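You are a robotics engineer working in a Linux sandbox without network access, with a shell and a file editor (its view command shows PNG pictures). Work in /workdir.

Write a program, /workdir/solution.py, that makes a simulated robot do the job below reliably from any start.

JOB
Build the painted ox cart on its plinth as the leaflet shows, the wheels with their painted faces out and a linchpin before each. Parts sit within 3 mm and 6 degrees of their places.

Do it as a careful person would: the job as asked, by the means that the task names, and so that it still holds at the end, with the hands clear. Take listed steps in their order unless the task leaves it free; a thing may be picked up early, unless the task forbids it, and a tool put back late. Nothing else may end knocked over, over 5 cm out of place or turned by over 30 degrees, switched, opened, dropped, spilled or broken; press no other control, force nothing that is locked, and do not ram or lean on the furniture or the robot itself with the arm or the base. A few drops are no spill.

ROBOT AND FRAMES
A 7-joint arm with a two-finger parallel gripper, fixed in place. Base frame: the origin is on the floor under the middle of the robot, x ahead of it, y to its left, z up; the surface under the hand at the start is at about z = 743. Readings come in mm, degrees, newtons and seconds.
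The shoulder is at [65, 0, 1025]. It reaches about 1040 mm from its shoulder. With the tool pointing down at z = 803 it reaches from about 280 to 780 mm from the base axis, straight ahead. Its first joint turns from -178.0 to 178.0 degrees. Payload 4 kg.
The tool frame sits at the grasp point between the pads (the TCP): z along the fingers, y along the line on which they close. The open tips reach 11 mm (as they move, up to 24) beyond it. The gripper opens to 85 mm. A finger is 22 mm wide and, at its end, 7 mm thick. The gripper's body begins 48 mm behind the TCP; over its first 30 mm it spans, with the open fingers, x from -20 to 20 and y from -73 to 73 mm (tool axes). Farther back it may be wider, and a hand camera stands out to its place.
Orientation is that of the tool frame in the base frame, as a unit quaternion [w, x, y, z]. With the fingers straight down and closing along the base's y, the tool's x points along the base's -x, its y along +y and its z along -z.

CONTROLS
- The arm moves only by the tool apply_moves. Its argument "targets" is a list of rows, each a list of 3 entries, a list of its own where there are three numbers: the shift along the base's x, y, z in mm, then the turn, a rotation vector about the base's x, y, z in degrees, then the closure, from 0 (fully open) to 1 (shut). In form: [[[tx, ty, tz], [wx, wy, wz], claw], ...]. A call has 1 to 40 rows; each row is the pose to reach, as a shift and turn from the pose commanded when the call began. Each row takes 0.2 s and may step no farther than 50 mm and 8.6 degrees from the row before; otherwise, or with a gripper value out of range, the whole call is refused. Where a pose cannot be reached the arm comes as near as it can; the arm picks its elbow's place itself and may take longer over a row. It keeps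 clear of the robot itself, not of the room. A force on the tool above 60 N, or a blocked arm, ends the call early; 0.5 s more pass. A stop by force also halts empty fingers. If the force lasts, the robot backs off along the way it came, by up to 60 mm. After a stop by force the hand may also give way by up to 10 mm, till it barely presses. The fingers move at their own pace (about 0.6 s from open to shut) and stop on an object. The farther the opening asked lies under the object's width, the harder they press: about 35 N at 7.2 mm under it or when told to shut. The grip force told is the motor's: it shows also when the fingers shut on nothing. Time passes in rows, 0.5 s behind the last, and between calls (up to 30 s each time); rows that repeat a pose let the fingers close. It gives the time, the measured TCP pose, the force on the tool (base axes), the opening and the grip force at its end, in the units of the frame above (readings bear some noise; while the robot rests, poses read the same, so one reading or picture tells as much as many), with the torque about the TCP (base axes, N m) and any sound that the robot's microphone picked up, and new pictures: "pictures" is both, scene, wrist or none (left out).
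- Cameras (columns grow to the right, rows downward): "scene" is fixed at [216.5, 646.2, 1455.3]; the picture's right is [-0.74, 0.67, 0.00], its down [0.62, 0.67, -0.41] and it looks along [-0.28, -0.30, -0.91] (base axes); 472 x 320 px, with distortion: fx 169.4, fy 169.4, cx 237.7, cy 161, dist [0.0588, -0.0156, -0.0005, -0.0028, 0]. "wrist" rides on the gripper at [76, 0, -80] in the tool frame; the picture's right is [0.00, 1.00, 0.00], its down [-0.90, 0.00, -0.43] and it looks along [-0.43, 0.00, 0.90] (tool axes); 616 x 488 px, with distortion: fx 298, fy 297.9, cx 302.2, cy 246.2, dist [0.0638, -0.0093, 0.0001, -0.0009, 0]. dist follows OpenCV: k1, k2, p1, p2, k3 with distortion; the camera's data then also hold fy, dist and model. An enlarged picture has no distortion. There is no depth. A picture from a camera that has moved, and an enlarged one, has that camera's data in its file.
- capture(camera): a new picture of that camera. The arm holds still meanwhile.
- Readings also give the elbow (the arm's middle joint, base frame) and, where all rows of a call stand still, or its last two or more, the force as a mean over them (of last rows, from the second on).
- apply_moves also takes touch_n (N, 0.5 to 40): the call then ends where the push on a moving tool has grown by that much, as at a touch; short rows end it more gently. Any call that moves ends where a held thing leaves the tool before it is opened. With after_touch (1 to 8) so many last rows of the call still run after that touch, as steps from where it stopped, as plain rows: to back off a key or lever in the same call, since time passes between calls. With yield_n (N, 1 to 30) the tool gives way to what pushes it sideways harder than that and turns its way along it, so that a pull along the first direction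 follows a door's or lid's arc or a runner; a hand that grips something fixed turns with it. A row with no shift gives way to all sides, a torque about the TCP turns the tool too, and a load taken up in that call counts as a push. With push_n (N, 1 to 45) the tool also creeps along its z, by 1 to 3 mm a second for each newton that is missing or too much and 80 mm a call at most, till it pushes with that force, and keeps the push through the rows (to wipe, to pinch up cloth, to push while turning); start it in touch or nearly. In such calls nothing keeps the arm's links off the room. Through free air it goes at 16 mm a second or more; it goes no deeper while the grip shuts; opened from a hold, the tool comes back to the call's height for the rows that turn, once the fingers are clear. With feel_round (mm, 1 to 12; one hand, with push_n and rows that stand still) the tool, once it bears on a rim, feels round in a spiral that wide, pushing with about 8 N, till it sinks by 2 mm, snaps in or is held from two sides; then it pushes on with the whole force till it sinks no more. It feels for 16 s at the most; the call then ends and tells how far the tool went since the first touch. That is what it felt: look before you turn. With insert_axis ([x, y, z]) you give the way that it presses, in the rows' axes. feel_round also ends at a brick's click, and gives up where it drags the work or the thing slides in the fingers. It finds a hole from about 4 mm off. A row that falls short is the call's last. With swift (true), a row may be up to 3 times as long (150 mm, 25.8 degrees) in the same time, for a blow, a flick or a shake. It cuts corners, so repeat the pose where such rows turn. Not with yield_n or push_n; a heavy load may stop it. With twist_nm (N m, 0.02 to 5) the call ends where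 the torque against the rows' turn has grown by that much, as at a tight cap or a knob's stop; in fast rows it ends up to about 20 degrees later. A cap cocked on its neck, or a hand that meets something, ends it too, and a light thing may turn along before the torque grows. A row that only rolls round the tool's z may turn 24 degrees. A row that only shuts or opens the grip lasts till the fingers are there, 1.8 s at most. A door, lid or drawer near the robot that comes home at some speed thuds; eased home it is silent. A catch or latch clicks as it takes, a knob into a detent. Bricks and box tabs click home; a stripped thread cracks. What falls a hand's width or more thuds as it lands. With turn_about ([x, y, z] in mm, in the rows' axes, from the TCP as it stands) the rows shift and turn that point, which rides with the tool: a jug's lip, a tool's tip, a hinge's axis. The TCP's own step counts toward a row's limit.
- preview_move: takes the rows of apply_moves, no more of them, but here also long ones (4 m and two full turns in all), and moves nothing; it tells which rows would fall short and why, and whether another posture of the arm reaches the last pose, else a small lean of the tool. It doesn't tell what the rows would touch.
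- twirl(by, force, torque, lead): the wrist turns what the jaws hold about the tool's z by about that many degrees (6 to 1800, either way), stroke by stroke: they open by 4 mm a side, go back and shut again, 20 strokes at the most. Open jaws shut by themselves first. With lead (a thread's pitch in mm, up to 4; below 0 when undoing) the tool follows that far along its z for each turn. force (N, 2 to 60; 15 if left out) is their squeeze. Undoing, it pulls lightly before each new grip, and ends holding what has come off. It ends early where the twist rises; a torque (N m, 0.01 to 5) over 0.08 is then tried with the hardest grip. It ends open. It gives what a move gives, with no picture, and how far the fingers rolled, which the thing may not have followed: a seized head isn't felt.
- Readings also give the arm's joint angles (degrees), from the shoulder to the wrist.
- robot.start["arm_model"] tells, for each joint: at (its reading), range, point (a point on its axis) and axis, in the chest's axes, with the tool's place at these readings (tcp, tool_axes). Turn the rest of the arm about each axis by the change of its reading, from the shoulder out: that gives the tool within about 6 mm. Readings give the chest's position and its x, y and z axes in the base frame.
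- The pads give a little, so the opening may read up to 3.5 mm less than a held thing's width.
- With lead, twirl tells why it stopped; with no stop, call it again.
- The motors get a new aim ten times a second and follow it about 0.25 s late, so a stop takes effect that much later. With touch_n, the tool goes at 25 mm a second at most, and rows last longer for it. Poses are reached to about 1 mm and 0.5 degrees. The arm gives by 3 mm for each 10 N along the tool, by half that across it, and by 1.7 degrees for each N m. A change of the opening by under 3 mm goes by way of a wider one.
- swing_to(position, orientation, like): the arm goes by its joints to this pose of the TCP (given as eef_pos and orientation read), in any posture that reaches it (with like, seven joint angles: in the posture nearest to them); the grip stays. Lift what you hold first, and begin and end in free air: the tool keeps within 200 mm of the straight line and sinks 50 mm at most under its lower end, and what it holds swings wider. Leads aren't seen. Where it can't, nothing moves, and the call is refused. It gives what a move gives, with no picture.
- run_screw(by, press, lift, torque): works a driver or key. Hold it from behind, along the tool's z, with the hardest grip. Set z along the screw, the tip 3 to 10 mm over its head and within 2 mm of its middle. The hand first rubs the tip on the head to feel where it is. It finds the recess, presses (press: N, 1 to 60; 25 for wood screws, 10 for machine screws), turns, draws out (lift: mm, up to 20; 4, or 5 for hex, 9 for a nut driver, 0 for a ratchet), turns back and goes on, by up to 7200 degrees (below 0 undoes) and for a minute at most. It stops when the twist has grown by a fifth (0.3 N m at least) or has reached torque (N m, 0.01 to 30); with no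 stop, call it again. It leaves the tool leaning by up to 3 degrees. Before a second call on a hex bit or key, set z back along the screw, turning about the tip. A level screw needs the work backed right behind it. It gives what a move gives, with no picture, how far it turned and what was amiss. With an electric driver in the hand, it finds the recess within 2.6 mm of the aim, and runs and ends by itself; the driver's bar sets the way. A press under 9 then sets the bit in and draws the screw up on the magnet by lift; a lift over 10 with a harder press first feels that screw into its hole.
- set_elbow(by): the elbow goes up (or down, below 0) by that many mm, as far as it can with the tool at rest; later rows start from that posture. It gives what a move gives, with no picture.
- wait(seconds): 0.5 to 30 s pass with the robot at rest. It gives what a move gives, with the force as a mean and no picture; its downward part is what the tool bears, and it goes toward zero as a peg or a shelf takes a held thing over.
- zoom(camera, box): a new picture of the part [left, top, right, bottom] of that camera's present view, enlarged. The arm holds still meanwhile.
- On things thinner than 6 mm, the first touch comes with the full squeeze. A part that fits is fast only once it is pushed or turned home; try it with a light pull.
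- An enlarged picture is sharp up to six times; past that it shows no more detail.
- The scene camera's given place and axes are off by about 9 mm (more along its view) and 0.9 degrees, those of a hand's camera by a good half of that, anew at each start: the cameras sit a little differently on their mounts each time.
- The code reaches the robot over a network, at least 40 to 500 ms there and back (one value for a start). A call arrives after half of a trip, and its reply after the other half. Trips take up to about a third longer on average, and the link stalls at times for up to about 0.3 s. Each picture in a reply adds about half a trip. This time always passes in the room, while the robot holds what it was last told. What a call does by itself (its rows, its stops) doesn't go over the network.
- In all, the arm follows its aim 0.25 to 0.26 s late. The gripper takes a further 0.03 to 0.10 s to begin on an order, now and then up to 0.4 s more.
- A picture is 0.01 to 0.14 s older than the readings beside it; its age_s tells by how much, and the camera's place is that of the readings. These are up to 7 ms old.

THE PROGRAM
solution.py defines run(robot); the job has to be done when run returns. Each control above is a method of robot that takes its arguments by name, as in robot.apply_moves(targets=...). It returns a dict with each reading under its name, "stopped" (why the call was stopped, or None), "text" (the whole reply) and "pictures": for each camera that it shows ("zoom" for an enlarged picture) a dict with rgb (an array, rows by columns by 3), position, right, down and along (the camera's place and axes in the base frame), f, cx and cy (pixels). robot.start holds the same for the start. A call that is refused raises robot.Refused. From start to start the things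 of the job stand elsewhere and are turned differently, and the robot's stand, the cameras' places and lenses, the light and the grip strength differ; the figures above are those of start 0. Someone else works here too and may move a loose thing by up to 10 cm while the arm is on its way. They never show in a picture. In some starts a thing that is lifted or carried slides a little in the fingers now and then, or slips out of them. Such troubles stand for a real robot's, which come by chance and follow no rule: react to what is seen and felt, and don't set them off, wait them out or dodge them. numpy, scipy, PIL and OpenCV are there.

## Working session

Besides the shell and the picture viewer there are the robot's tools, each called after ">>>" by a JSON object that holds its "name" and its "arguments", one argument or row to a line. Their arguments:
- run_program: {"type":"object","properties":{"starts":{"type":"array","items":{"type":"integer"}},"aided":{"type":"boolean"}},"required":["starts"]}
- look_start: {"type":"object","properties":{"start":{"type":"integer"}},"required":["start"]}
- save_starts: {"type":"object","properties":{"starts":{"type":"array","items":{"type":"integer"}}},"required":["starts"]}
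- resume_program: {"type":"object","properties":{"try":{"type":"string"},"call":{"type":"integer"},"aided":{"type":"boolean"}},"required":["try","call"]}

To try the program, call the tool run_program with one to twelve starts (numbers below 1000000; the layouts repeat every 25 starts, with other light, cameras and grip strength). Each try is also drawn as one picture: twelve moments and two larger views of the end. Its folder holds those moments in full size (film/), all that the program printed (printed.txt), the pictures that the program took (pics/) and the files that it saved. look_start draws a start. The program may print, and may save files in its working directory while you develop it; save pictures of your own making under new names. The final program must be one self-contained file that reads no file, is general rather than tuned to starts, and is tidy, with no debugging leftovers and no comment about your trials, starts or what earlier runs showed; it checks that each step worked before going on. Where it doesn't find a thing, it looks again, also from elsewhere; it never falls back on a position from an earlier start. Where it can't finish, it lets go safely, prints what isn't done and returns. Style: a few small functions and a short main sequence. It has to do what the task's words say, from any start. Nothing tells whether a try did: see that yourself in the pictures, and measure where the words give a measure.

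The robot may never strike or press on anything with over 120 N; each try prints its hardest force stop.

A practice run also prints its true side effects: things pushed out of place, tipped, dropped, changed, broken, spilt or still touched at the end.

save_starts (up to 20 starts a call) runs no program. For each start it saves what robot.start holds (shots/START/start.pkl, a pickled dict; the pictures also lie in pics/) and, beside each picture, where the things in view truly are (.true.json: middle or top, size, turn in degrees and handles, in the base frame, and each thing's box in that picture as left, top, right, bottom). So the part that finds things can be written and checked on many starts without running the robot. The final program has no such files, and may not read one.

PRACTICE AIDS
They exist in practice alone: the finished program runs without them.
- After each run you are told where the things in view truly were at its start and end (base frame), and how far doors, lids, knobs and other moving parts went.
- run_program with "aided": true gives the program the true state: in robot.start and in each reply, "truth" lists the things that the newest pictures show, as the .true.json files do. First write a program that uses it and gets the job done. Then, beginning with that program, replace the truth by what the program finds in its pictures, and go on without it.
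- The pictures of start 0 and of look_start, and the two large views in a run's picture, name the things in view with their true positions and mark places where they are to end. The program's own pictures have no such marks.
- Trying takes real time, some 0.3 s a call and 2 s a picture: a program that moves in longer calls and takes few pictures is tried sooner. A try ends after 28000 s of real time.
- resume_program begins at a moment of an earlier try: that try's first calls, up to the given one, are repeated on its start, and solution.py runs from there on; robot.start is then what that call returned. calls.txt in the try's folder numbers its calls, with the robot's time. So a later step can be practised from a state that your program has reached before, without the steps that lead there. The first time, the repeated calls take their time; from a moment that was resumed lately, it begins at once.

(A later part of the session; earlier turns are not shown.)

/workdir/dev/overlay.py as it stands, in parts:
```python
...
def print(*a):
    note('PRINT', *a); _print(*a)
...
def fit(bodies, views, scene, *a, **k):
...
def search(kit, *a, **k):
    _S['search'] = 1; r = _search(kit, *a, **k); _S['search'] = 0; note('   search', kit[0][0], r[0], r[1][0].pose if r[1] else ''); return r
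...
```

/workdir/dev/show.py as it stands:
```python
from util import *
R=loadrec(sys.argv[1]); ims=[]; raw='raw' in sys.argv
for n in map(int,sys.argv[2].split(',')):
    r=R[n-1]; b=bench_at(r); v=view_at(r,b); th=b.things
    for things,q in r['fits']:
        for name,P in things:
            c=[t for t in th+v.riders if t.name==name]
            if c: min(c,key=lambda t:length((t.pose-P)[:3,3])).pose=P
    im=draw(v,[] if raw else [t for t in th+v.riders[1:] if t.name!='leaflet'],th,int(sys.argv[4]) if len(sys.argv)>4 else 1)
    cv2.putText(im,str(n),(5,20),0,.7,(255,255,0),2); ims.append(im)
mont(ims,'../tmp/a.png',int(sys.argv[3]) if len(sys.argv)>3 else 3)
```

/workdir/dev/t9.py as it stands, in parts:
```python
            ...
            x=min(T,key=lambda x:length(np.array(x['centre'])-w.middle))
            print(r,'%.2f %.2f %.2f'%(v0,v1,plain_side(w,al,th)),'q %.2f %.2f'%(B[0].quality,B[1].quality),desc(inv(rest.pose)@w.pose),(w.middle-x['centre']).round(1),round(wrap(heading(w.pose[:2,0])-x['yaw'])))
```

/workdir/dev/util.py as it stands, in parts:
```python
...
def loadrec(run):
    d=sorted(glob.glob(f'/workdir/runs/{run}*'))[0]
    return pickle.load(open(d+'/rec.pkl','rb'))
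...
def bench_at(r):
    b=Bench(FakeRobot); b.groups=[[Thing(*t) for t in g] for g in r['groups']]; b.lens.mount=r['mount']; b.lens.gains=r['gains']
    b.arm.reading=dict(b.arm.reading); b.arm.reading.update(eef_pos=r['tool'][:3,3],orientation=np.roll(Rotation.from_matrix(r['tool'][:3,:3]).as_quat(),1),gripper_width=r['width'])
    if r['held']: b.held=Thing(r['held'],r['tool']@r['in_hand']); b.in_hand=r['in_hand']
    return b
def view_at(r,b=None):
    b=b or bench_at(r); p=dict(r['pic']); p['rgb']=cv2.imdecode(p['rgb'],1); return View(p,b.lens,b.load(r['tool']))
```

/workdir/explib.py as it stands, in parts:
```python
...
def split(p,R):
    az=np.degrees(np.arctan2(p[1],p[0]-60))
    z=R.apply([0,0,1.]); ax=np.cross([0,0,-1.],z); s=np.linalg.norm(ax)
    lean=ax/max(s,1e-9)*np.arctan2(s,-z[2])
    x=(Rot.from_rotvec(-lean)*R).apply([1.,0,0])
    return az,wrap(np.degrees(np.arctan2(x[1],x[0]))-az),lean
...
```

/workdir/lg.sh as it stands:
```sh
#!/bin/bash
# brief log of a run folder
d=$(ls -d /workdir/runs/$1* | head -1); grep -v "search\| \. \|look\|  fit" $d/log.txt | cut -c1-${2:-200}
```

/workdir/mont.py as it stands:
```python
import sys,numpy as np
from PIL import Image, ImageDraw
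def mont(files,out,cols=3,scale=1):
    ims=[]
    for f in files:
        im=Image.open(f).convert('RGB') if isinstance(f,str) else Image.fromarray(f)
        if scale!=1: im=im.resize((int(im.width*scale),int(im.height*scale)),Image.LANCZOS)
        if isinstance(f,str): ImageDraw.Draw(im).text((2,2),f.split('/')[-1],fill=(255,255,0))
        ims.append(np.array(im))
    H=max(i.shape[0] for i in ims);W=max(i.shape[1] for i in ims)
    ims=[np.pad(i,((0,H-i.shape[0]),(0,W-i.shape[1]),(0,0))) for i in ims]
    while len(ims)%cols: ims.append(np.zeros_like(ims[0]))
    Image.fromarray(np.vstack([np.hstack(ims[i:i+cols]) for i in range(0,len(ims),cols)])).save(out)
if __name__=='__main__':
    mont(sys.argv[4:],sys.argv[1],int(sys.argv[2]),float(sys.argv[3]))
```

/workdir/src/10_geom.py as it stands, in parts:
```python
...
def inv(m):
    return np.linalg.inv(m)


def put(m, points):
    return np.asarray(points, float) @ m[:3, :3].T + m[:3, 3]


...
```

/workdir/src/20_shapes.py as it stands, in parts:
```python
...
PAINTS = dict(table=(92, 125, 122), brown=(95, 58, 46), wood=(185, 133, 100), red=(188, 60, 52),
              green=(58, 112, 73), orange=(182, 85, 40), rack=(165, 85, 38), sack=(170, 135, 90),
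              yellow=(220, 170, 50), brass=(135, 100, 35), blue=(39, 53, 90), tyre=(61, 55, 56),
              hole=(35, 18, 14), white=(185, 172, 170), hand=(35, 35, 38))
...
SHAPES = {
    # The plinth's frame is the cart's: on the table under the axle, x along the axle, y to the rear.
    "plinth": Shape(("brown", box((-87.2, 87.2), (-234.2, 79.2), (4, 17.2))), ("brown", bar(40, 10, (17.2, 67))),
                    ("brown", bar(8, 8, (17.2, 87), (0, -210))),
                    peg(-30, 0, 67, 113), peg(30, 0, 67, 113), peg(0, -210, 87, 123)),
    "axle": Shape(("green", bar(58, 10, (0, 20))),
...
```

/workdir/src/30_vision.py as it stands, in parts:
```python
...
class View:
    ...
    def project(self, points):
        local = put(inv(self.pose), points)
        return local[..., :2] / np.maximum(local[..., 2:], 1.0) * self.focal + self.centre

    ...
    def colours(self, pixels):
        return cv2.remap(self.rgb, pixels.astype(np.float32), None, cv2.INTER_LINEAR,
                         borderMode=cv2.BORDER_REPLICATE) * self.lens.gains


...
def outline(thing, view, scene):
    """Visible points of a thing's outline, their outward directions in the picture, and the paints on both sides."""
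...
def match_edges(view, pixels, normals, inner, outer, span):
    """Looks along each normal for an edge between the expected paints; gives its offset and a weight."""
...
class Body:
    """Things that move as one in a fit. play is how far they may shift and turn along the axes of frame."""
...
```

```bash
cd /workdir; for d in $(ls runs | grep ^018); do echo == $d; ./lg.sh $d 130 | grep -v "mount\|REFUSED"; done
```

```text
== 018_start2
  57.0 c22  plan axle 0.00 [489.2 -369.9 773.5 | 180.0 0.0 85.0] 36 36
 103.8 c36       TEXT time: 103.8 / eef_pos: [490.0, -369.0, 917.2] / orientation: [-0.001, 0.738, 0.675, 0.0] / ft_force: [-0.2, 
 104.5 c37       TEXT time: 104.5 / eef_pos: [490.0, -369.0, 916.9] / orientation: [-0.002, 0.738, 0.675, -0.001] / ft_force: [0.2
 104.5 c37  setback a swing was stopped: the held thing left the tool; the commanded pose is now the measured one
 104.5 c37  DROPPED axle
 113.1 c40  cpu 38.27
== 018_start3
  53.3 c21  plan axle 0.30 [699.4 310.7 773.5 | 180.0 0.0 70.2] 36 36
 113.5 c44  gap -1.30 (0, 0) [0.0 0.2 -1.3 | -0.3 -0.9 -0.4]
 118.0 c48  seated [0.1 0.2 -1.0 | -0.3 -0.8 -0.2]
 118.0 c48  plan pole 0.00 [609.0 333.2 769.3 | 180.0 0.0 45.2] 32 32
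 155.3 c73  gap 14.26 (0, 0) [1.7 -0.7 17.9 | -2.5 0.2 -0.3]
 159.6 c77  gap 14.56 (0, 0) [-0.2 -0.6 18.9 | -3.0 0.2 0.2]
 163.8 c81  gap 14.46 (np.float64(0.7), np.float64(0.0)) [-0.1 -0.5 18.5 | -2.8 0.4 0.3]
 169.4 c85  gap 0.51 (np.float64(-0.7), np.float64(8.572527594031472e-17)) [0.2 -0.7 4.2 | -2.6 -0.0 0.2]
 174.1 c89  seated [0.9 -0.9 3.9 | -2.6 -0.0 0.1]
 174.1 c89  plan bed 0.32 [767.8 95.9 787.1 | 180.0 -10.0 65.1] 56 56
 209.5 c113 gap -0.65 (0, 0) [-0.3 0.2 -0.7 | 0.0 -0.4 0.1]
 215.3 c117 seated [-0.3 0.3 -0.7 | 0.1 -0.3 0.1]
 215.3 c117 plan wheel 0.79 [573.8 157.0 872.2 | 180.0 0.0 45.8] 28 28
 251.1 c140 gap 0.44 (0, 0) [0.4 0.4 1.1 | 0.2 0.8 0.2]
 255.8 c144 seated [0.3 0.6 0.9 | 0.3 0.8 0.2]
 255.8 c144 plan wheel 1.03 [283.4 475.2 872.1 | 180.0 0.0 61.3] 28 28
 290.8 c168 gap 22.85 (0, 0) [22.8 0.1 0.8 | -0.4 -0.3 -0.3]
 295.2 c172 gap 22.80 (0, 0) [22.8 -0.7 0.8 | -0.3 -0.6 -0.3]
 299.4 c176 gap 22.75 (np.float64(0.7), np.float64(0.0)) [22.8 -0.8 0.9 | -0.1 -0.5 -0.3]
 304.0 c180 gap 22.89 (np.float64(-0.7), np.float64(8.572527594031472e-17)) [22.9 -0.5 0.6 | -0.0 -0.1 -0.4]
 308.5 c184 gap 22.97 (np.float64(4.286263797015736e-17), np.float64(0.7)) [23.0 -0.2 0.6 | -0.4 -0.4 -0.2]
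 312.9 c188 gap 22.75 (np.float64(-1.2858791391047207e-16), np.float64(-0.7)) [22.7 -0.2 0.0 | -0.1 -0.4 -0.1]
 317.3 c192 gap 22.99 (np.float64(0.4949747468305833), np.float64(0.4949747468305832)) [23.0 -0.3 0.8 | -0.1 -0.5 -0.3]
 322.0 c196 gap 22.94 (np.float64(-0.49497474683058335), np.float64(-0.4949747468305832)) [22.9 -0.3 1.0 | -0.2 -0.5 -0.3]
 326.5 c200 gap 22.92 (np.float64(-0.4949747468305832), np.float64(0.4949747468305833)) [22.9 -0.1 0.7 | -0.4 -0.8 -0.1]
 330.9 c204 gap 23.01 (np.float64(0.4949747468305831), np.float64(-0.49497474683058335)) [23.0 -0.0 0.5 | -0.3 -1.0 0.2]
 335.4 c208 gap 22.90 (np.float64(1.4), np.float64(0.0)) [22.9 -0.4 0.4 | -0.2 -1.3 0.9]
 340.0 c212 gap 22.97 (np.float64(-1.4), np.float64(1.7145055188062944e-16)) [23.0 -0.0 0.5 | -0.6 -1.5 0.5]
 344.4 c216 gap 22.91 (np.float64(8.572527594031472e-17), np.float64(1.4)) [22.9 -0.4 0.4 | -0.2 -1.3 0.1]
 348.8 c220 gap 22.95 (np.float64(-2.5717582782094415e-16), np.float64(-1.4)) [23.0 -0.2 0.3 | -0.4 -1.7 0.4]
 353.3 c224 gap 22.93 (np.float64(0.9899494936611666), np.float64(0.9899494936611664)) [22.9 -0.5 0.3 | -0.1 -1.5 0.4]
 357.6 c228 gap 22.97 (np.float64(-0.9899494936611667), np.float64(-0.9899494936611664)) [23.0 -0.2 0.3 | -0.3 -1.5 0.4]
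 364.7 c232 gap 0.19 (np.float64(-0.9899494936611664), np.float64(0.9899494936611666)) [0.2 0.3 0.1 | -0.7 -1.8 0.4]
 369.5 c236 seated [-0.3 1.9 0.1 | -0.1 -1.6 1.1]
 369.5 c236 plan linchpin 13.46 [391.3 554.3 771.7 | 180.0 20.0 113.5] 28 18
 391.5 c250 setback the linchpin is not in the fingers
 391.5 c250 cpu 49.71
== 018_start5
  60.3 c21  plan axle 0.00 [719.1 185.6 773.7 | 180.0 0.0 29.8] 36 36
 116.5 c45  gap 43.25 (0, 0) [-0.5 -0.1 43.3 | 0.2 -0.2 -0.5]
 126.4 c49  gap -1.63 (0, 0) [0.0 0.1 -1.6 | 0.2 -1.0 -0.3]
 131.5 c53  seated [-0.2 -1.0 -1.7 | 0.3 -0.7 -0.1]
 131.5 c53  plan pole 0.00 [624.3 222.5 769.3 | 180.0 0.0 43.4] 32 32
 180.3 c79  gap 13.57 (0, 0) [-0.9 0.3 13.8 | -0.2 -0.3 0.0]
 186.2 c83  gap 0.94 (0, 0) [-0.7 0.0 1.5 | -0.4 -0.6 -0.2]
 191.5 c87  seated [-0.6 -0.0 0.5 | -0.3 -0.6 -0.1]
 191.5 c87  plan bed 0.32 [784.9 -13.7 786.9 | 180.0 10.0 161.1] 56 56
 262.7 c117 gap -1.32 (0, 0) [0.8 0.1 -1.3 | -0.1 0.3 -0.0]
 267.9 c121 seated [0.8 -0.1 -1.4 | -0.2 0.2 -0.1]
 267.9 c121 plan wheel 0.60 [300.2 310.3 871.7 | 180.0 0.0 36.3] 28 28
 307.3 c144 gap 28.93 (0, 0) [28.9 -0.2 0.1 | 0.9 -0.4 -0.2]
 312.1 c148 gap 29.09 (0, 0) [29.1 0.0 0.1 | 1.0 -0.2 -0.6]
 316.8 c152 gap 28.98 (np.float64(0.7), np.float64(0.0)) [29.0 -0.9 -0.1 | 1.1 -0.4 -0.4]
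 322.4 c156 gap 23.28 (np.float64(-0.7), np.float64(8.572527594031472e-17)) [23.3 -0.1 -0.1 | 1.2 -0.3 -0.6]
 329.9 c160 gap -0.34 (np.float64(4.286263797015736e-17), np.float64(0.7)) [-0.3 0.0 1.1 | 1.0 -0.2 -0.8]
 334.9 c164 seated [-0.8 -1.0 1.5 | 0.5 0.3 -0.5]
 334.9 c164 plan wheel 0.51 [574.8 47.4 872.3 | 180.0 0.0 20.2] 28 28
 373.3 c188 gap 0.56 (0, 0) [0.6 0.0 -0.8 | 0.2 0.2 0.2]
 378.6 c192 seated [0.0 -0.5 -1.4 | 0.2 0.4 0.2]
 378.6 c192 plan linchpin 9.08 [202.4 386.6 771.7 | 180.0 -20.0 70.3] 28 28
 423.2 c218 gap -0.49 (0, 0) [-0.4 -0.4 -0.5 | 0.0 0.2 -0.5]
 428.8 c222 seated [-0.8 -0.5 -2.4 | -0.3 0.4 -0.5]
 428.8 c222 NOPLAN linchpin
 428.8 c222 plan stake 0.00 [218.2 565.0 827.5 | 180.0 0.0 -42.7] 34 34
 504.2 c254 setback the plinth had been moved
 532.2 c269 setback the plinth had been moved
 553.7 c279 setback the plinth had been moved
 575.8 c289 setback the plinth had been moved
 599.4 c299 setback the plinth had been moved
 622.9 c309 setback the plinth had been moved
 648.4 c319 setback the plinth had been moved
 671.0 c329 setback the plinth had been moved
 693.8 c339 setback the plinth had been moved
 717.5 c349 setback the plinth had been moved
 741.2 c359 setback the plinth had been moved
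 764.5 c369 setback the plinth had been moved
 788.1 c379 setback the plinth had been moved
 811.9 c389 setback the plinth had been moved
 834.6 c399 setback the plinth had been moved
 857.1 c409 setback the plinth had been moved
 879.6 c419 setback the plinth had been moved
 902.0 c429 setback the plinth had been moved
 925.0 c439 setback the plinth had been moved
 947.7 c449 setback the plinth had been moved
 970.7 c459 setback the plinth had been moved
 993.3 c469 setback the plinth had been moved
1017.0 c479 setback the plinth had been moved
1040.8 c489 setback the plinth had been moved
1053.0 c493      TEXT time: 1053.0 / eef_pos: [407.9, 259.9, 912.3] / orientation: [0.016, 0.371, 0.928, 0.009] / ft_force: [-2.9,
1053.0 c493 setback a move was stopped: stopped in row 7: the force on the tool passed its limit at 69 N (the readings are from af
1053.0 c493 cpu 157.75
== 018_start7
  59.2 c23  plan axle 0.25 [649.4 54.5 773.4 | 180.0 0.0 122.9] 36 36
 109.8 c35  setback the axle had been moved
 109.8 c35  plan axle 0.00 [667.4 -6.0 773.4 | 180.0 0.0 -56.0] 36 36
 151.5 c59  gap -2.42 (0, 0) [-0.9 -0.3 -2.4 | 0.0 -1.1 0.2]
 156.1 c63  seated [-1.0 -0.4 -2.4 | -0.0 -1.1 0.2]
 156.1 c63  plan pole 0.50 [531.2 124.2 769.3 | 180.0 0.0 -134.0] 32 32
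 193.6 c88  gap 1.34 (0, 0) [0.2 0.5 0.9 | 0.3 0.1 0.1]
 198.1 c92  seated [0.1 -0.2 -1.2 | -0.3 -0.3 0.1]
 198.1 c92  plan bed 0.82 [792.2 86.5 787.0 | -180.0 10.0 144.5] 56 56
 252.4 c120 gap -1.26 (0, 0) [-0.4 0.6 -1.3 | 0.1 0.0 0.1]
 257.1 c124 seated [-1.2 0.1 -2.0 | -0.0 0.0 0.0]
 257.1 c124 plan wheel 0.12 [553.9 0.7 872.1 | 180.0 0.0 -124.8] 28 28
 298.1 c147 gap 0.30 (0, 0) [0.3 -0.3 -0.0 | -0.3 -0.8 0.1]
 302.7 c151 seated [-0.7 -0.4 0.1 | 0.1 0.2 0.1]
 302.7 c151 plan wheel 1.05 [269.6 290.6 872.4 | 180.0 0.0 52.6] 28 28
 342.5 c176 gap 37.83 (0, 0) [37.8 1.5 0.4 | -0.0 -0.1 0.1]
 346.9 c180 gap 37.94 (0, 0) [37.9 1.1 -0.2 | 0.8 -0.4 0.2]
 351.5 c184 gap 37.80 (np.float64(0.7), np.float64(0.0)) [37.8 -0.5 -0.2 | 0.4 -0.5 0.4]
 355.8 c188 gap 37.87 (np.float64(-0.7), np.float64(8.572527594031472e-17)) [37.9 1.2 0.8 | 0.2 -0.1 -0.1]
 360.3 c192 gap 37.77 (np.float64(4.286263797015736e-17), np.float64(0.7)) [37.8 -0.7 1.2 | -0.0 -0.3 0.2]
 364.9 c196 gap 37.91 (np.float64(-1.2858791391047207e-16), np.float64(-0.7)) [37.9 -0.0 -1.5 | -0.0 -0.5 0.2]
 369.5 c200 gap 37.83 (np.float64(0.4949747468305833), np.float64(0.4949747468305832)) [37.8 -0.3 1.2 | 0.5 -0.8 0.5]
 374.1 c204 gap 37.85 (np.float64(-0.49497474683058335), np.float64(-0.4949747468305832)) [37.8 2.2 -0.6 | 0.4 -0.6 0.7]
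 378.6 c208 gap 37.77 (np.float64(-0.4949747468305832), np.float64(0.4949747468305833)) [37.8 -1.1 0.3 | 0.2 -0.7 0.5]
 383.3 c212 gap 37.91 (np.float64(0.4949747468305831), np.float64(-0.49497474683058335)) [37.9 0.9 -1.1 | 0.2 -0.5 0.5]
 387.7 c216 gap 37.80 (np.float64(1.4), np.float64(0.0)) [37.8 -2.1 1.1 | 0.1 -0.2 -0.1]
 392.2 c220 gap 37.87 (np.float64(-1.4), np.float64(1.7145055188062944e-16)) [37.9 2.6 -1.0 | 0.0 -0.4 0.2]
 396.6 c224 gap 37.78 (np.float64(8.572527594031472e-17), np.float64(1.4)) [37.8 -0.5 1.1 | 0.0 -0.8 0.6]
 401.1 c228 gap 37.83 (np.float64(-2.5717582782094415e-16), np.float64(-1.4)) [37.8 -0.3 -2.1 | 0.1 -0.4 0.3]
 405.7 c232 gap 37.94 (np.float64(0.9899494936611666), np.float64(0.9899494936611664)) [37.9 -0.8 -0.3 | 0.1 -0.6 0.4]
 410.1 c236 gap 37.97 (np.float64(-0.9899494936611667), np.float64(-0.9899494936611664)) [38.0 1.4 -2.7 | 0.3 -0.7 0.3]
 416.7 c240 gap 22.84 (np.float64(-0.9899494936611664), np.float64(0.9899494936611666)) [22.8 -0.4 0.8 | -0.0 -0.5 -0.5]
 421.0 c244 gap 22.79 (np.float64(0.9899494936611662), np.float64(-0.9899494936611667)) [22.8 -0.3 0.5 | -0.3 -0.5 -0.7]
 422.9 c245 setback the wheel does not go home
 422.9 c245 cpu 50.77
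```

```bash
cd /workdir; for d in runs/018*; do echo $d $(ls $d/pics/*.png | wc -l); stat -c '%y %n' $d/log.txt $d/calls.txt $d/film.png $(ls $d/pics/*.png | head -1); done; grep -n "c15[0-9] \|c16[0-9] \|c17[0-6] " runs/018_start7/log.txt | cut -c1-190
```

```text
runs/018_start2 15
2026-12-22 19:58:35.416444572 +0000 runs/018_start2/log.txt
1970-01-01 00:00:00.000000000 +0000 runs/018_start2/calls.txt
1970-01-01 00:00:00.000000000 +0000 runs/018_start2/film.png
1970-01-01 00:00:00.000000000 +0000 runs/018_start2/pics/000_scene.png
runs/018_start3 73
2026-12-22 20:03:58.040430083 +0000 runs/018_start3/log.txt
1970-01-01 00:00:00.000000000 +0000 runs/018_start3/calls.txt
1970-01-01 00:00:00.000000000 +0000 runs/018_start3/film.png
1970-01-01 00:00:00.000000000 +0000 runs/018_start3/pics/000_scene.png
runs/018_start5 169
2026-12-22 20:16:48.776832442 +0000 runs/018_start5/log.txt
1970-01-01 00:00:00.000000000 +0000 runs/018_start5/calls.txt
1970-01-01 00:00:00.000000000 +0000 runs/018_start5/film.png
1970-01-01 00:00:00.000000000 +0000 runs/018_start5/pics/000_scene.png
runs/018_start7 71
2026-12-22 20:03:39.253787881 +0000 runs/018_start7/log.txt
1970-01-01 00:00:00.000000000 +0000 runs/018_start7/calls.txt
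1970-01-01 00:00:00.000000000 +0000 runs/018_start7/film.png
1970-01-01 00:00:00.000000000 +0000 runs/018_start7/pics/000_scene.png
283: 302.7 c150    . apply (1, [0.0, 0.0, 17.2], 0.67)  [552.4 242.2 930.3 | -179.5 0.5 -133.1] e [0.8 0.1 0.2] w28.3 F [0.9, -1.3, -0.5] 
284: 302.7 c151   look 45
285: 302.7 c151      fit [45] plinth 5 q 0.64 n 688 [ 1.04 -0.97 -0.08  0.    0.    0.19]
286: 302.7 c151      fit [45] plinth 5 q 0.65 n 680 [-0.05  0.03 -0.07  0.    0.   -0.01]
287: 302.7 c151      fit [45] wheel 1 q 0.81 n 111 [ 0.62 -0.84 -0.04  0.31  0.34 -0.18]
288: 302.7 c151 seated [-0.7 -0.4 0.1 | 0.1 0.2 0.1]
289: 302.7 c151 plan wheel 1.05 [269.6 290.6 872.4 | 180.0 0.0 52.6] 28 28
290: 304.8 c152    . apply (1, [0.0, 0.0, 8.0], 0.67)  [552.2 243.3 938.9 | -179.5 0.5 -133.2] e [0.6 1.2 0.8] w28.3 F [-0.3, -1.3, 0.5] 
291: 309.7 c153    . swing   [410.4 295.5 954.2 | -179.5 -0.1 -40.7] e [-0.2 -0.3  0.3] w28.3 F [0.5, 0.0, 0.1] 
292: 314.5 c154    . swing   [269.4 290.3 953.4 | -180.0 -0.3 52.7] e [-0.2 -0.3 -0.2] w28.3 F [-0.3, -0.1, 0.2] 
293: 316.1 c155    . apply (2, [0.0, 0.0, 0.0], 0.0)  [269.5 290.3 953.5 | -180.0 -0.3 52.6] e [-0.1 -0.3 -0.1] w85.2 F [0.3, -1.0, 0.8] 
294: 316.1 c156   look 46
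295: 316.1 c156      fit [46] wheel rest 2 q 0.81 n 184 [-0.27 -0.2   0.    0.    0.   -0.06]
296: 316.1 c156      fit [46] wheel rest 2 q 0.82 n 184 [ 0.   -0.    0.    0.    0.   -0.01]
297: 316.1 c156      fit [46] wheel 1 q 0.97 n 95 [ 0.09  0.1   0.   -0.06 -0.07  0.22]
298: 318.0 c157    . apply (2, [0.0, 0.0, 0.0], 0.67)  [269.5 290.3 953.5 | -180.0 -0.3 52.6] e [-0.1 -0.3 -0.1] w28.3 F [0.6, 0.8, 0.1] 
299: 319.6 c158    . apply (4, [-0.3, -0.0, -62.0], 0.67)  [269.0 290.7 892.0 | 180.0 0.0 52.6] e [-0.4  0.1  0.4] w28.3 F [0.1, -0.2, -0.3] 
300: 319.6 c159   look 47
301: 319.6 c159      fit [47] wheel rest 2 q 0.73 n 227 [0.57 0.19 0.   0.   0.   0.04]
302: 319.6 c159      fit [46, 47] wheel rest 2 q 0.75 n 410 [-0.23 -0.15 -0.01  0.    0.   -0.09]
303: 319.6 c159      fit [46, 47] wheel 1 q 0.94 n 219 [0.11 0.06 0.05 0.01 0.02 0.09]
304: 320.9 c160    . apply (1, [0.5, 0.1, -4.0], 0.67)  [269.3 290.8 887.6 | 180.0 0.0 52.6] e [-0.5  0.1 -0.1] w28.3 F [-0.3, -0.7, -0.3] 
305: 322.9 c161    . apply (6, [0.0, 0.0, -15.2], 0.67) {'touch_n': 4} [269.8 290.1 873.0 | 180.0 0.0 52.6] e [-0.  -0.6  0.6] w28.3 F [-0.5, 0.3, 0.8] 
306: 324.2 c162    . apply (2, [0.0, 0.0, 0.0], 1.0)  [269.8 290.1 873.1 | 180.0 0.0 52.6] e [-0.  -0.6  0.7] w12.1 F [0.5, -1.2, -0.6] 
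307: 326.3 c163    . apply (7, [0.0, 0.0, 25.0], 1.0)  [270.2 290.6 897.1 | 180.0 0.0 52.6] e [ 0.4 -0.1 -0.3] w12.1 F [-0.3, 0.5, -1.3] 
308: 327.3 c164    . apply (1, [0.0, 0.0, 18.1], 1.0)  [269.8 290.3 916.4 | 180.0 0.0 52.6] e [-0.  -0.4  0.9] w12.1 F [-0.2, -0.4, -0.8] 
309: 327.3 c165   look 48
310: 327.3 c165      fit [48] wheel 1 q 0.91 n 98 [ 0.41 -0.42 -0.6  -0.04  0.49 -0.24]
311: 329.8 c166    . apply (7, [0.0, 0.0, 120.3], 1.0)  [269.2 292.1 1035.2 | 180.0 0.0 52.6] e [-0.6  1.4 -0.6] w12.1 F [-0.4, -0.9, -1.9] 
312: 332.1 c167    . swing   [369.5 412.9 1040.7 | 179.4 0.5 46.7] e [-0.  -0.1 -0.1] w12.1 F [0.7, -1.0, -0.6] 
313: 332.1 c168   look 49
314: 332.1 c168      fit [49] plinth 5 q 0.71 n 553 [ 0.1  -0.55  0.02  0.    0.    0.07]
315: 332.1 c168      fit [49] plinth 5 q 0.72 n 553 [-0.    0.01  0.02  0.    0.    0.  ]
316: 332.1 c168      fit [49] axle 1 q 0.91 n 43 [-0.55  0.21 -0.05 -0.07 -0.    0.64]
317: 332.1 c168      fit [49] wheel 1 q 0.91 n 99 [-0.08 -0.1  -1.54 -0.14 -0.13  0.21]
318: 334.4 c169    . apply (4, [51.6, -51.5, -11.5], 1.0)  [421.3 362.4 1028.9 | 179.4 0.4 47.6] e [ 0.1  0.9 -0.4] w12.1 F [-0.4, -1.0, -1.1] 
319: 336.8 c170    . apply (8, [0.0, 0.0, -145.6], 1.0)  [422.3 360.8 882.6 | 179.4 0.4 47.6] e [ 1.1 -0.7 -1.1] w12.1 F [-0.2, -0.3, -0.9] 
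320: 336.8 c171   look 50
321: 336.8 c171      fit [50] plinth 5 q 0.67 n 371 [-0.13 -0.17  0.02  0.    0.   -0.02]
322: 336.8 c171      fit [49, 50] plinth 5 q 0.70 n 923 [ 0.04  0.02 -0.    0.    0.    0.01]
323: 336.8 c171      fit [49, 50] axle 1 q 0.83 n 128 [-0.26  0.14  0.05 -0.    0.17 -0.09]
324: 336.8 c171      fit [50] wheel 1 q 0.83 n 102 [ 0.59 -0.36  0.95  0.11  0.59 -0.05]
325: 338.5 c172    . apply (1, [5.0, -5.3, 1.3], 1.0)  [426.2 355.5 884.5 | 179.7 0.9 47.1] e [ 0.  -0.7 -0.6] w12.1 F [-0.2, 0.1, -1.3] 
326: 338.5 c173   look 51
327: 338.5 c173      fit [51] plinth 5 q 0.65 n 393 [ 0.1   0.12  0.04  0.    0.   -0.02]
328: 338.5 c173      fit [49, 50, 51] plinth 5 q 0.70 n 1323 [-0.05 -0.05  0.01  0.    0.    0.02]
329: 338.5 c173      fit [50, 51] axle 1 q 0.78 n 159 [ 0.04  0.01  0.02 -0.02  0.14  0.16]
330: 338.5 c173      fit [51] wheel 1 q 0.80 n 98 [ 0.36  0.24  0.01 -0.35  0.37  0.12]
331: 340.4 c174    . apply (1, [0.6, -1.9, 0.2], 1.0)  [426.8 354.0 884.6 | 179.7 0.8 47.1] e [ 0.1 -0.3 -0.7] w12.1 F [-0.5, -0.5, -0.1] 
332: 342.5 c175    . apply (29, [31.1, -28.5, 0.4], 1.0) {'touch_n': 4} [430.2 351.6 884.9 | 179.8 0.7 47.3] e [-27.7  25.8  -0.8] w12.1 F [-0.4, 1.4, -0.5] stopped in row 7: the force on th
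333: 342.5 c176   look 52
334: 342.5 c176      fit [52] plinth 5 q 0.61 n 368 [ 0.45 -0.03 -0.01  0.    0.   -0.26]
335: 342.5 c176      fit [52] plinth 5 q 0.61 n 369 [-0.   -0.   -0.01  0.    0.   -0.  ]
336: 342.5 c176      fit [52] axle 1 q 0.81 n 69 [ 0.12  0.15 -0.    0.03  0.06  0.11]
337: 342.5 c176      fit [52] wheel 1 q 0.72 n 99 [-0.6  -0.14 -0.97  0.24 -0.7  -0.29]
338: 342.5 c176 gap 37.83 (0, 0) [37.8 1.5 0.4 | -0.0 -0.1 0.1]
```

```bash
cd /workdir; grep  "c23[5-9] \|c24[0-9] \|c25[0-4] " runs/018_start5/log.txt | cut -c1-190; tail -12 runs/018_start5/log.txt | cut -c1-220; tail -5 runs/018_start3/log.txt | cut -c1-200
```

```text
 464.4 c235    . apply (7, [0.0, 0.0, 25.0], 1.0)  [217.8 566.8 852.8 | -179.6 -0.4 -42.8] e [0.2 1.2 0.1] w18.1 F [0.9, -0.7, -0.9] 
 465.5 c236    . apply (1, [0.0, 0.0, 13.8], 1.0)  [216.3 565.6 867.0 | -179.7 -0.4 -42.8] e [-1.3 -0.   0.5] w18.1 F [0.3, -0.7, -0.3] 
 465.5 c237   look 66
 465.5 c237      fit [66] stake 1 q 0.77 n 79 [ 0.31  0.25 -0.76 -0.28  0.59  0.11]
 468.0 c238    . apply (6, [0.0, 0.0, 119.5], 1.0)  [215.6 565.5 984.8 | -179.7 -0.4 -42.8] e [-2.  -0.1 -1.2] w18.1 F [0.4, 0.8, -0.7] 
 474.5 c239    . swing   [341.7 394.2 999.7 | 179.8 -0.3 46.2] e [-0.1 -0.4  0.2] w18.1 F [-0.5, 0.5, -0.8] 
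 480.9 c240    . swing   [360.8 206.6 991.3 | 179.9 0.6 135.9] e [-0.1 -0.1  0.3] w18.1 F [-0.6, 0.8, -0.2] 
 480.9 c241   look 67
 480.9 c241      fit [67] plinth 7 q 0.63 n 554 [1.49 0.67 0.06 0.   0.   0.64]
 480.9 c241      fit [67] plinth 7 q 0.63 n 550 [-0.03  0.    0.05  0.    0.    0.01]
 480.9 c241      fit [67] bed 1 q 0.81 n 268 [-0.07 -0.04  0.06  0.1   0.05  0.08]
 480.9 c241      fit [67] stake 1 q 0.78 n 84 [-0.46 -0.55 -0.03  0.88 -0.15 -0.15]
 483.5 c242    . apply (4, [50.9, 50.0, -9.9], 1.0)  [412.1 259.8 980.9 | 178.9 0.6 136.8] e [ 0.2  3.1 -0.2] w18.1 F [-0.6, -0.4, 0.1] 
 484.7 c243    . apply (2, [-0.2, -3.1, -37.4], 1.0)  [411.8 252.7 943.8 | 179.3 0.5 136.3] e [-0.1 -4.   0.3] w18.1 F [0.0, 0.4, 0.5] 
 484.7 c244   look 68
 484.7 c244      fit [68] plinth 7 q 0.60 n 567 [-0.    0.05  0.02  0.    0.   -0.17]
 484.7 c244      fit [67, 68] plinth 7 q 0.62 n 1114 [-0.03 -0.04  0.07  0.    0.    0.07]
 484.7 c244      fit [67, 68] bed 1 q 0.73 n 513 [-0.02 -0.08  0.1   0.04  0.05  0.11]
 484.7 c244      fit [68] stake 1 q 0.82 n 79 [ 0.35  0.03 -0.37 -0.11 -0.01  0.  ]
 486.8 c245    . apply (1, [0.3, 3.7, -7.4], 1.0)  [413.5 256.9 936.6 | 179.4 0.4 136.8] e [1.4 0.5 0.2] w18.1 F [0.2, -0.1, -0.3] 
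 486.8 c246   look 69
 486.8 c246      fit [69] plinth 7 q 0.58 n 557 [-0.05 -0.12  0.02  0.    0.   -0.05]
 486.8 c246      fit [67, 68, 69] plinth 7 q 0.61 n 1675 [ 0.01  0.04  0.04  0.    0.   -0.01]
 486.8 c246      fit [68, 69] bed 1 q 0.67 n 479 [-0.04 -0.    0.04 -0.04 -0.01  0.04]
 486.8 c246      fit [69] stake 1 q 0.77 n 83 [ 0.11 -0.19  0.56  0.03 -0.07  0.01]
 489.1 c247    . apply (1, [0.2, 0.2, -1.3], 1.0)  [412.6 257.0 935.1 | 179.4 0.4 136.8] e [0.4 0.4 0. ] w18.1 F [0.6, 0.2, 0.3] 
 491.5 c248    . apply (13, [0.1, 0.0, -18.2], 1.0) {'touch_n': 6} [411.7 257.4 928.7 | 179.4 0.4 136.9] e [-0.6  0.8 11.8] w18.1 F [-0.7, -0.4, 0.9] stopped in row 8: the force on the tool 
 491.5 c249   look 70
 491.5 c249      fit [70] plinth 7 q 0.38 n 541 [ 0.22 -1.05 -0.02  0.    0.   -0.97]
 491.5 c249 PRINT The plinth is not where it was; looking for it.
 493.7 c250    . apply (3, [0.0, 0.0, 57.8], 1.0)  [412.9 257.3 986.2 | 179.4 0.4 136.8] e [ 1.2 -0.1 -0.3] w18.1 F [0.6, -0.4, -0.2] 
 499.8 c251    . swing   [559.3 341.3 1082.7 | 179.9 -15.1 34.3] e [-0.   0.5  0.5] w18.1 F [-0.3, 0.3, -0.2] 
 499.8 c252   look 71
 504.2 c253    . swing   [537.9 301.5 1080.0 | -179.8 -24.9 74.4] e [ 0.6  0.3 -0.8] w18.1 F [0.4, 0.3, 0.1] 
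 504.2 c254   look 72
 504.2 c254    search plinth 0.55 [492.2 275.5 743.3 | 0.0 0.0 136.2]
 504.2 c254 setback the plinth had been moved
1040.8 c489    search plinth 0.47 [492.1 276.1 743.3 | 0.0 0.0 135.9]
1040.8 c489 setback the plinth had been moved
1048.2 c490    . swing   [363.1 208.7 993.0 | 179.4 0.8 136.5] e [-0.3  0.8  0.6] w18.1 F [-0.1, -0.2, 0.4] 
1048.2 c491   look 167
1048.2 c491      fit [167] plinth 7 q 0.52 n 565 [2.   0.62 0.04 0.   0.   0.14]
1048.2 c491      fit [167] plinth 7 q 0.52 n 563 [0.   0.01 0.03 0.   0.   0.  ]
1048.2 c491      fit [167] stake 1 q 0.84 n 84 [-0.48 -0.07 -0.18  0.04  0.13 -0.02]
1050.7 c492    . apply (4, [50.2, 51.3, -10.1], 1.0)  [413.9 258.9 981.7 | 179.6 0.7 136.4] e [ 0.3 -0.3 -0.6] w18.1 F [1.0, -0.7, -1.6] 
1053.0 c493    . apply (7, [0.0, 0.0, -138.9], 1.0)  [407.9 259.9 912.3 | 178.4 1.3 136.4] e [-5.7  0.7 68.8] w18.1 F [-2.9, -0.7, 5.0] stopped in row 7: the force on the tool passed its limit at 69 N (the readi
1053.0 c493      TEXT time: 1053.0 / eef_pos: [407.9, 259.9, 912.3] / orientation: [0.016, 0.371, 0.928, 0.009] / ft_force: [-2.9, -0.7, 5.0] / ft_torque: [-0.01, 0.05, -0.01] / gripper_width: 18.1 / grasp_force: 40.9 / 
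1053.0 c493 setback a move was stopped: stopped in row 7: the force on the tool passed its limit at 69 N (the readings are from after the stop); the commanded pose is now the measured one
1053.0 c493 cpu 157.75
 391.5 c249    . apply (2, [0.0, 0.0, 24.7], 1.0)  [392.6 554.1 822.4 | -179.8 20.0 112.6] e [ 0.7 -0.1  1. ] w11.7 F [0.5, -0.5, 0.7] 
 391.5 c250   look 71
 391.5 c250      fit [71] linchpin 1 q 0.35 n 31 [ 0.96  0.32  0.23 -0.37  0.5   0.12]
 391.5 c250 setback the linchpin is not in the fingers
 391.5 c250 cpu 49.71
```

```bash
cd /workdir/dev; python show.py 018_start7 48,50,52,58,69,44 3; cp ../tmp/a.png ../tmp/b.png; python show.py 018_start5 61,62,63,68,70,58 3; 
```

```text
(no output)
```

View /workdir/tmp/b.png

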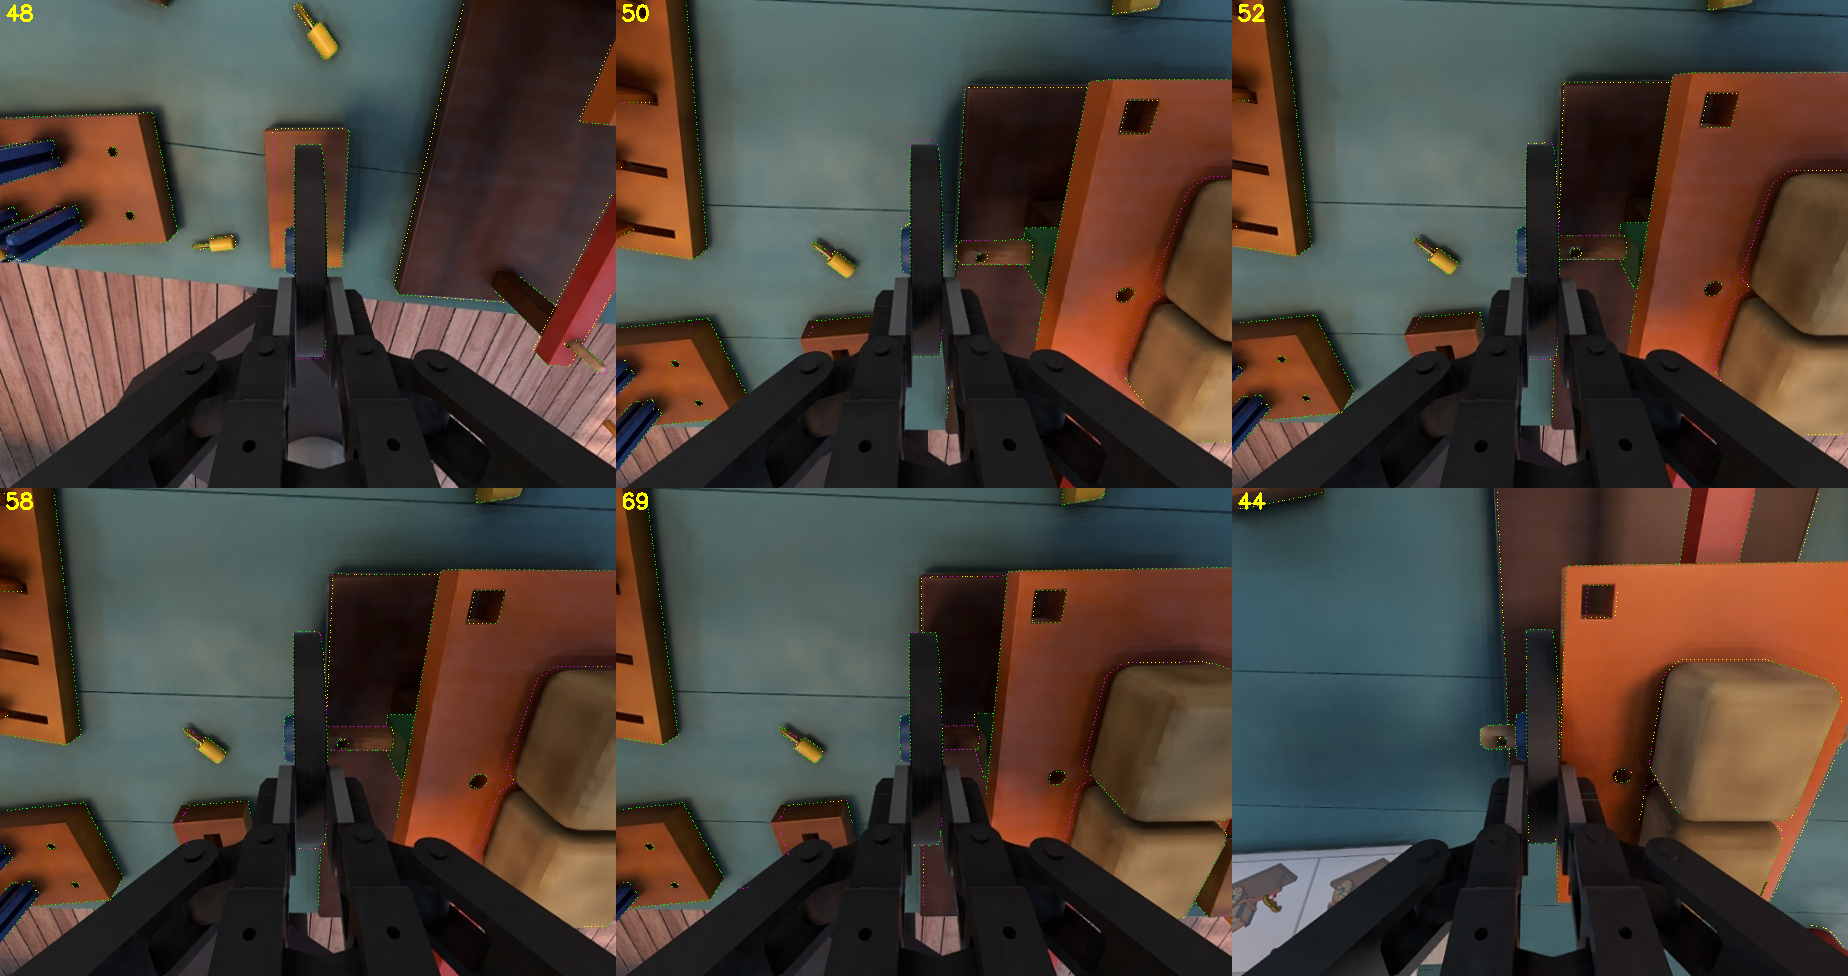

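View /workdir/tmp/a.png

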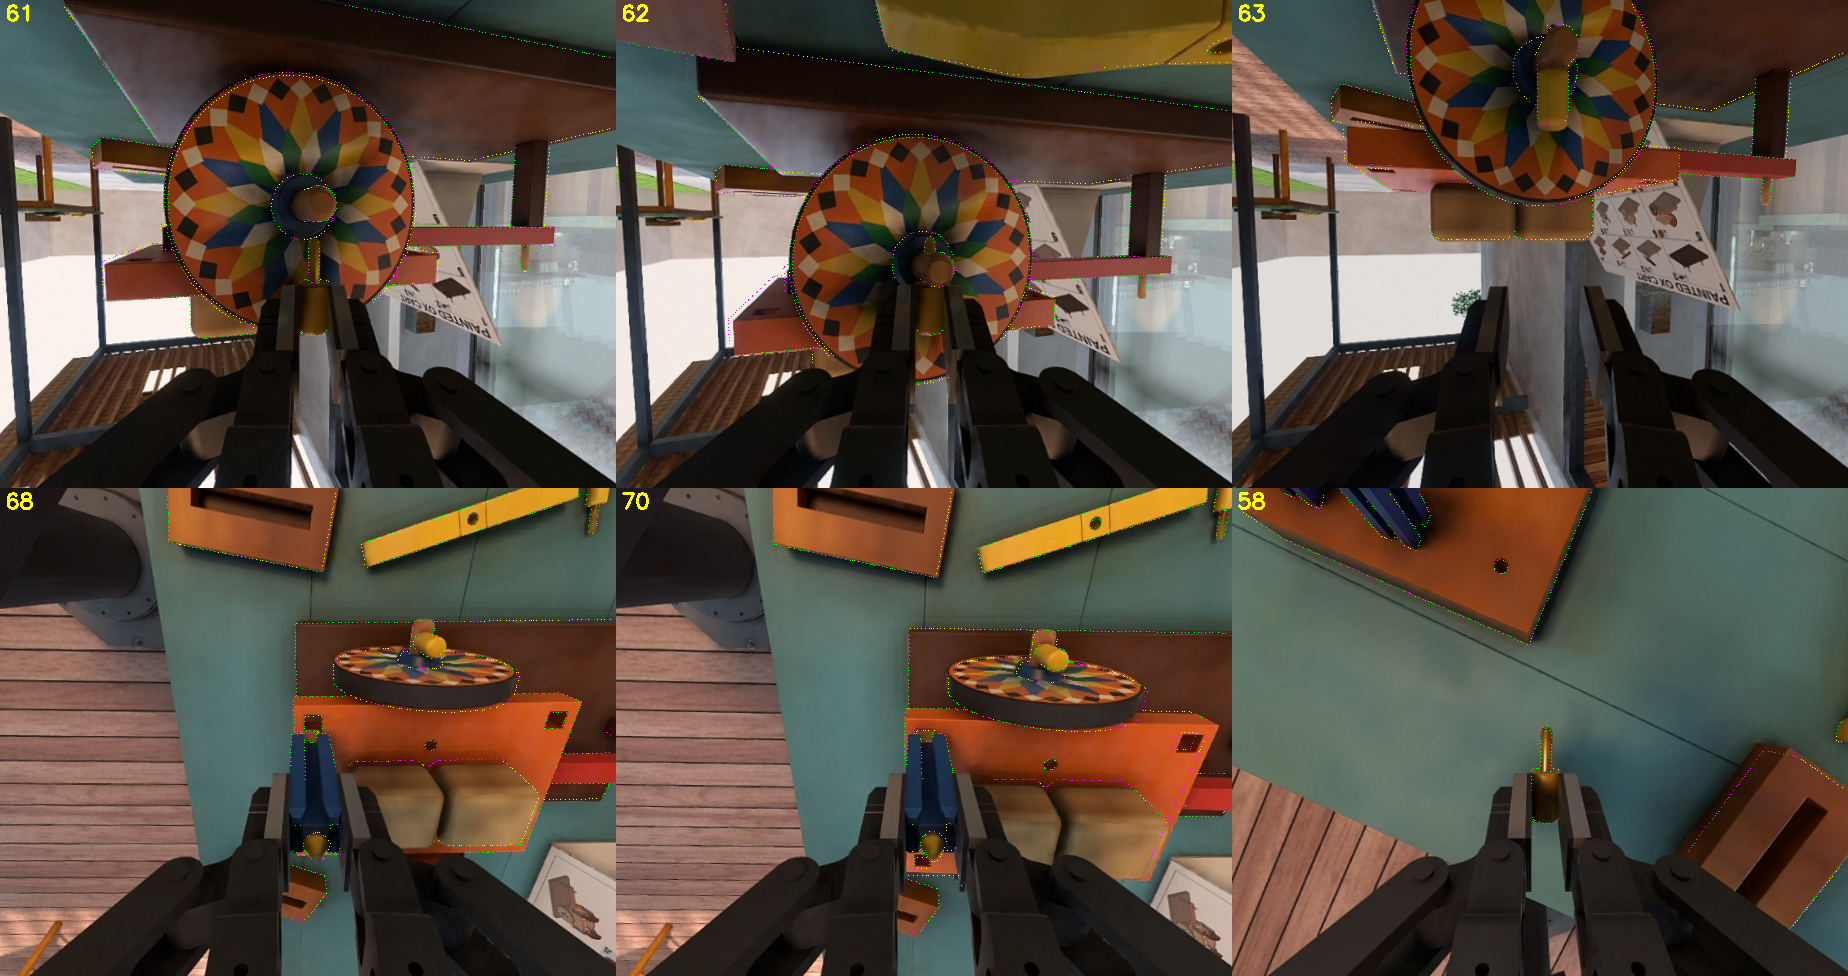

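```bash
cd /workdir/dev; cat > n1.py <<'E'
import re,glob,numpy as np
rows=[]
for f in glob.glob('/workdir/runs/01[678]*/log.txt'):
    ok=False
    for l in open(f):
        if ' . swing' in l: ok=True; m=re.search(r' e \[(.*?)\]',l); e=np.array(m[1].split(),float); rows.append((-1,*e)) if abs(e).max()<5 else 0; continue
        m=re.search(r'apply \((\d+), \[(.*?)\].* e \[(.*?)\]',l)
        if not m: continue
        if 'stopped' in l or 'left' in l: ok=False; continue
        sh=np.array(m[2].split(','),float); e=np.array(m[3].split(),float); st=np.linalg.norm(sh)/int(m[1])
        if ok and np.linalg.norm(sh)>1: rows.append((st,*e))
        if np.linalg.norm(e)>2: ok=False
R=np.array(rows)
for a,b in((-2,0),(0,2),(2,3.2),(3.2,5),(5,10),(10,15),(15,21)):
    s=R[(R[:,0]>a)&(R[:,0]<=b)]; print(a,b,len(s),s[:,1:].mean(0).round(2),s[:,1:].std(0).round(2))
E
python n1.py
cat > b1.py <<'E'
from util import *
# residuals against brightness ratio, for things on the table after a group fit
out=[]
for run in ('017','018_start3','018_start5','018_start7'):
    R=loadrec(run); rows=[]
    for r in R[9:66:2]:
        b=bench_at(r); v=view_at(r,b); th=b.things
        for g in b.groups:
            if g[0].name in('tin','leaflet','linchpin') or (len(g)>1 and g[0].name=='plinth'): continue
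            B=Body(g,[2,2,0,0,0,1]); fit([B],[v],th,(2,1))
            if B.seen<60 or B.quality<.6: continue
            for t in g:
                P,N,a,o=outline(t,v,th)
                if len(P)<5: continue
                W=put(t.pose,P); uv=v.project(W); off,w=match_edges(v,uv,N,a,o,2)
                ci=v.colours((uv-3*N)[None])[0].sum(1); co=v.colours((uv+3*N)[None])[0].sum(1)
                d=put(inv(v.pose),W)[:,2]/v.focal[0]
                k=w>.3; rows.append(np.c_[off,np.log((ci+10)/(co+10)),d,a,np.full(len(a),list(SHAPES).index(t.name))][k])
    A=np.vstack(rows); print(run,len(A))
    for lo,hi in((-3,-1),(-1,-.5),(-.5,-.2),(-.2,.2),(.2,.5),(.5,1),(1,3)):
        s=A[(A[:,1]>lo)&(A[:,1]<=hi)]; print('   ratio',lo,hi,len(s),'%.2f %.2f'%(np.median(s[:,0]),s[:,0].std()) if len(s) else '')
    out.append(A)
A=np.vstack(out)
for n in np.unique(A[:,4]):
  for p in np.unique(A[A[:,4]==n,3]):
    s=A[(A[:,4]==n)&(A[:,3]==p)]
    if len(s)>80:
        c=np.linalg.lstsq(np.c_[np.ones(len(s)),1/s[:,2],s[:,1]],np.clip(s[:,0],-1.2,1.2),rcond=None)[0]
        print(list(SHAPES)[int(n)],list(PAINTS)[int(p)],len(s),'med %.2f'%np.median(s[:,0]),'px,mm,ratio',c)
E
python b1.py
```

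```text
-2 0 202 [-0.02 -0.01  0.01] [0.29 0.33 0.34]
0 2 17 [0.2  0.02 0.24] [0.49 0.36 0.56]
2 3.2 30 [ 0.07 -0.11 -0.16] [0.57 0.61 0.65]
3.2 5 53 [ 0.17 -0.08 -0.05] [0.53 0.51 0.53]
5 10 20 [ 0.02 -0.09  0.07] [0.67 0.64 0.74]
10 15 53 [-0.15 -0.04  0.16] [0.64 0.68 0.65]
15 21 140 [-0.05  0.25 -0.09] [0.91 0.89 1.03]
017 2124
   ratio -3 -1 217 -0.11 0.33
   ratio -1 -0.5 334 -0.02 0.46
   ratio -0.5 -0.2 366 -0.02 0.54
   ratio -0.2 0.2 340 -0.06 0.56
   ratio 0.2 0.5 405 -0.09 0.44
   ratio 0.5 1 396 0.00 0.27
   ratio 1 3 66 0.09 0.48
018_start3 5250
   ratio -3 -1 421 -0.15 0.42
   ratio -1 -0.5 985 -0.01 0.38
   ratio -0.5 -0.2 1127 0.01 0.36
   ratio -0.2 0.2 1186 0.03 0.54
   ratio 0.2 0.5 924 0.00 0.55
   ratio 0.5 1 450 -0.02 0.48
   ratio 1 3 157 0.30 0.42
018_start5 5703
   ratio -3 -1 423 0.06 0.56
   ratio -1 -0.5 574 0.01 0.44
   ratio -0.5 -0.2 769 -0.01 0.34
   ratio -0.2 0.2 1227 -0.03 0.45
   ratio 0.2 0.5 927 -0.15 0.46
   ratio 0.5 1 1250 -0.08 0.40
   ratio 1 3 533 -0.00 0.50
018_start7 6694
   ratio -3 -1 688 -0.01 0.45
   ratio -1 -0.5 888 0.04 0.38
   ratio -0.5 -0.2 1287 -0.03 0.38
   ratio -0.2 0.2 1838 0.00 0.47
   ratio 0.2 0.5 1159 -0.07 0.46
   ratio 0.5 1 697 -0.10 0.52
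   ratio 1 3 137 -0.04 0.42
plinth brown 2043 med 0.08 px,mm,ratio [0.06 0.05 0.12]
plinth wood 135 med 0.01 px,mm,ratio [-0.   -0.02  0.07]
axle wood 308 med 0.05 px,mm,ratio [ 0.07 -0.11  0.27]
axle green 331 med -0.16 px,mm,ratio [ 0.53 -0.45  0.21]
axle hole 187 med -0.06 px,mm,ratio [-1.11  0.34 -0.22]
pole red 1769 med -0.09 px,mm,ratio [-0.08 -0.07  0.19]
bed orange 1743 med -0.15 px,mm,ratio [-0.01 -0.13 -0.03]
bed sack 760 med -0.34 px,mm,ratio [-0.27 -0.01  0.15]
bed hole 646 med 0.27 px,mm,ratio [-0.57  0.37 -0.19]
wheel orange 311 med -0.08 px,mm,ratio [ 0.11 -0.11 -0.15]
wheel blue 288 med -0.03 px,mm,ratio [-0.5   0.29 -0.05]
wheel tyre 1133 med 0.09 px,mm,ratio [0.1  0.15 0.41]
stake yellow 104 med -0.11 px,mm,ratio [ 0.12 -0.09 -0.4 ]
stake blue 1563 med -0.06 px,mm,ratio [-0.39  0.24  0.12]
long board orange 184 med 0.10 px,mm,ratio [-0.33  0.34 -0.06]
short board orange 170 med 0.09 px,mm,ratio [ 0.3  -0.13 -0.05]
yoke yellow 1531 med -0.11 px,mm,ratio [-0.36  0.05  0.19]
yoke hole 118 med 0.13 px,mm,ratio [ 0.05 -0.08 -0.14]
wheel rest rack 1880 med 0.02 px,mm,ratio [-0.43  0.37 -0.42]
stake rack rack 1935 med 0.06 px,mm,ratio [ 0.17 -0.13 -0.06]
stake rack hole 370 med -0.14 px,mm,ratio [-0.58  0.48  0.12]
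board rack rack 2206 med 0.03 px,mm,ratio [ 0.06 -0.02  0.13]
```

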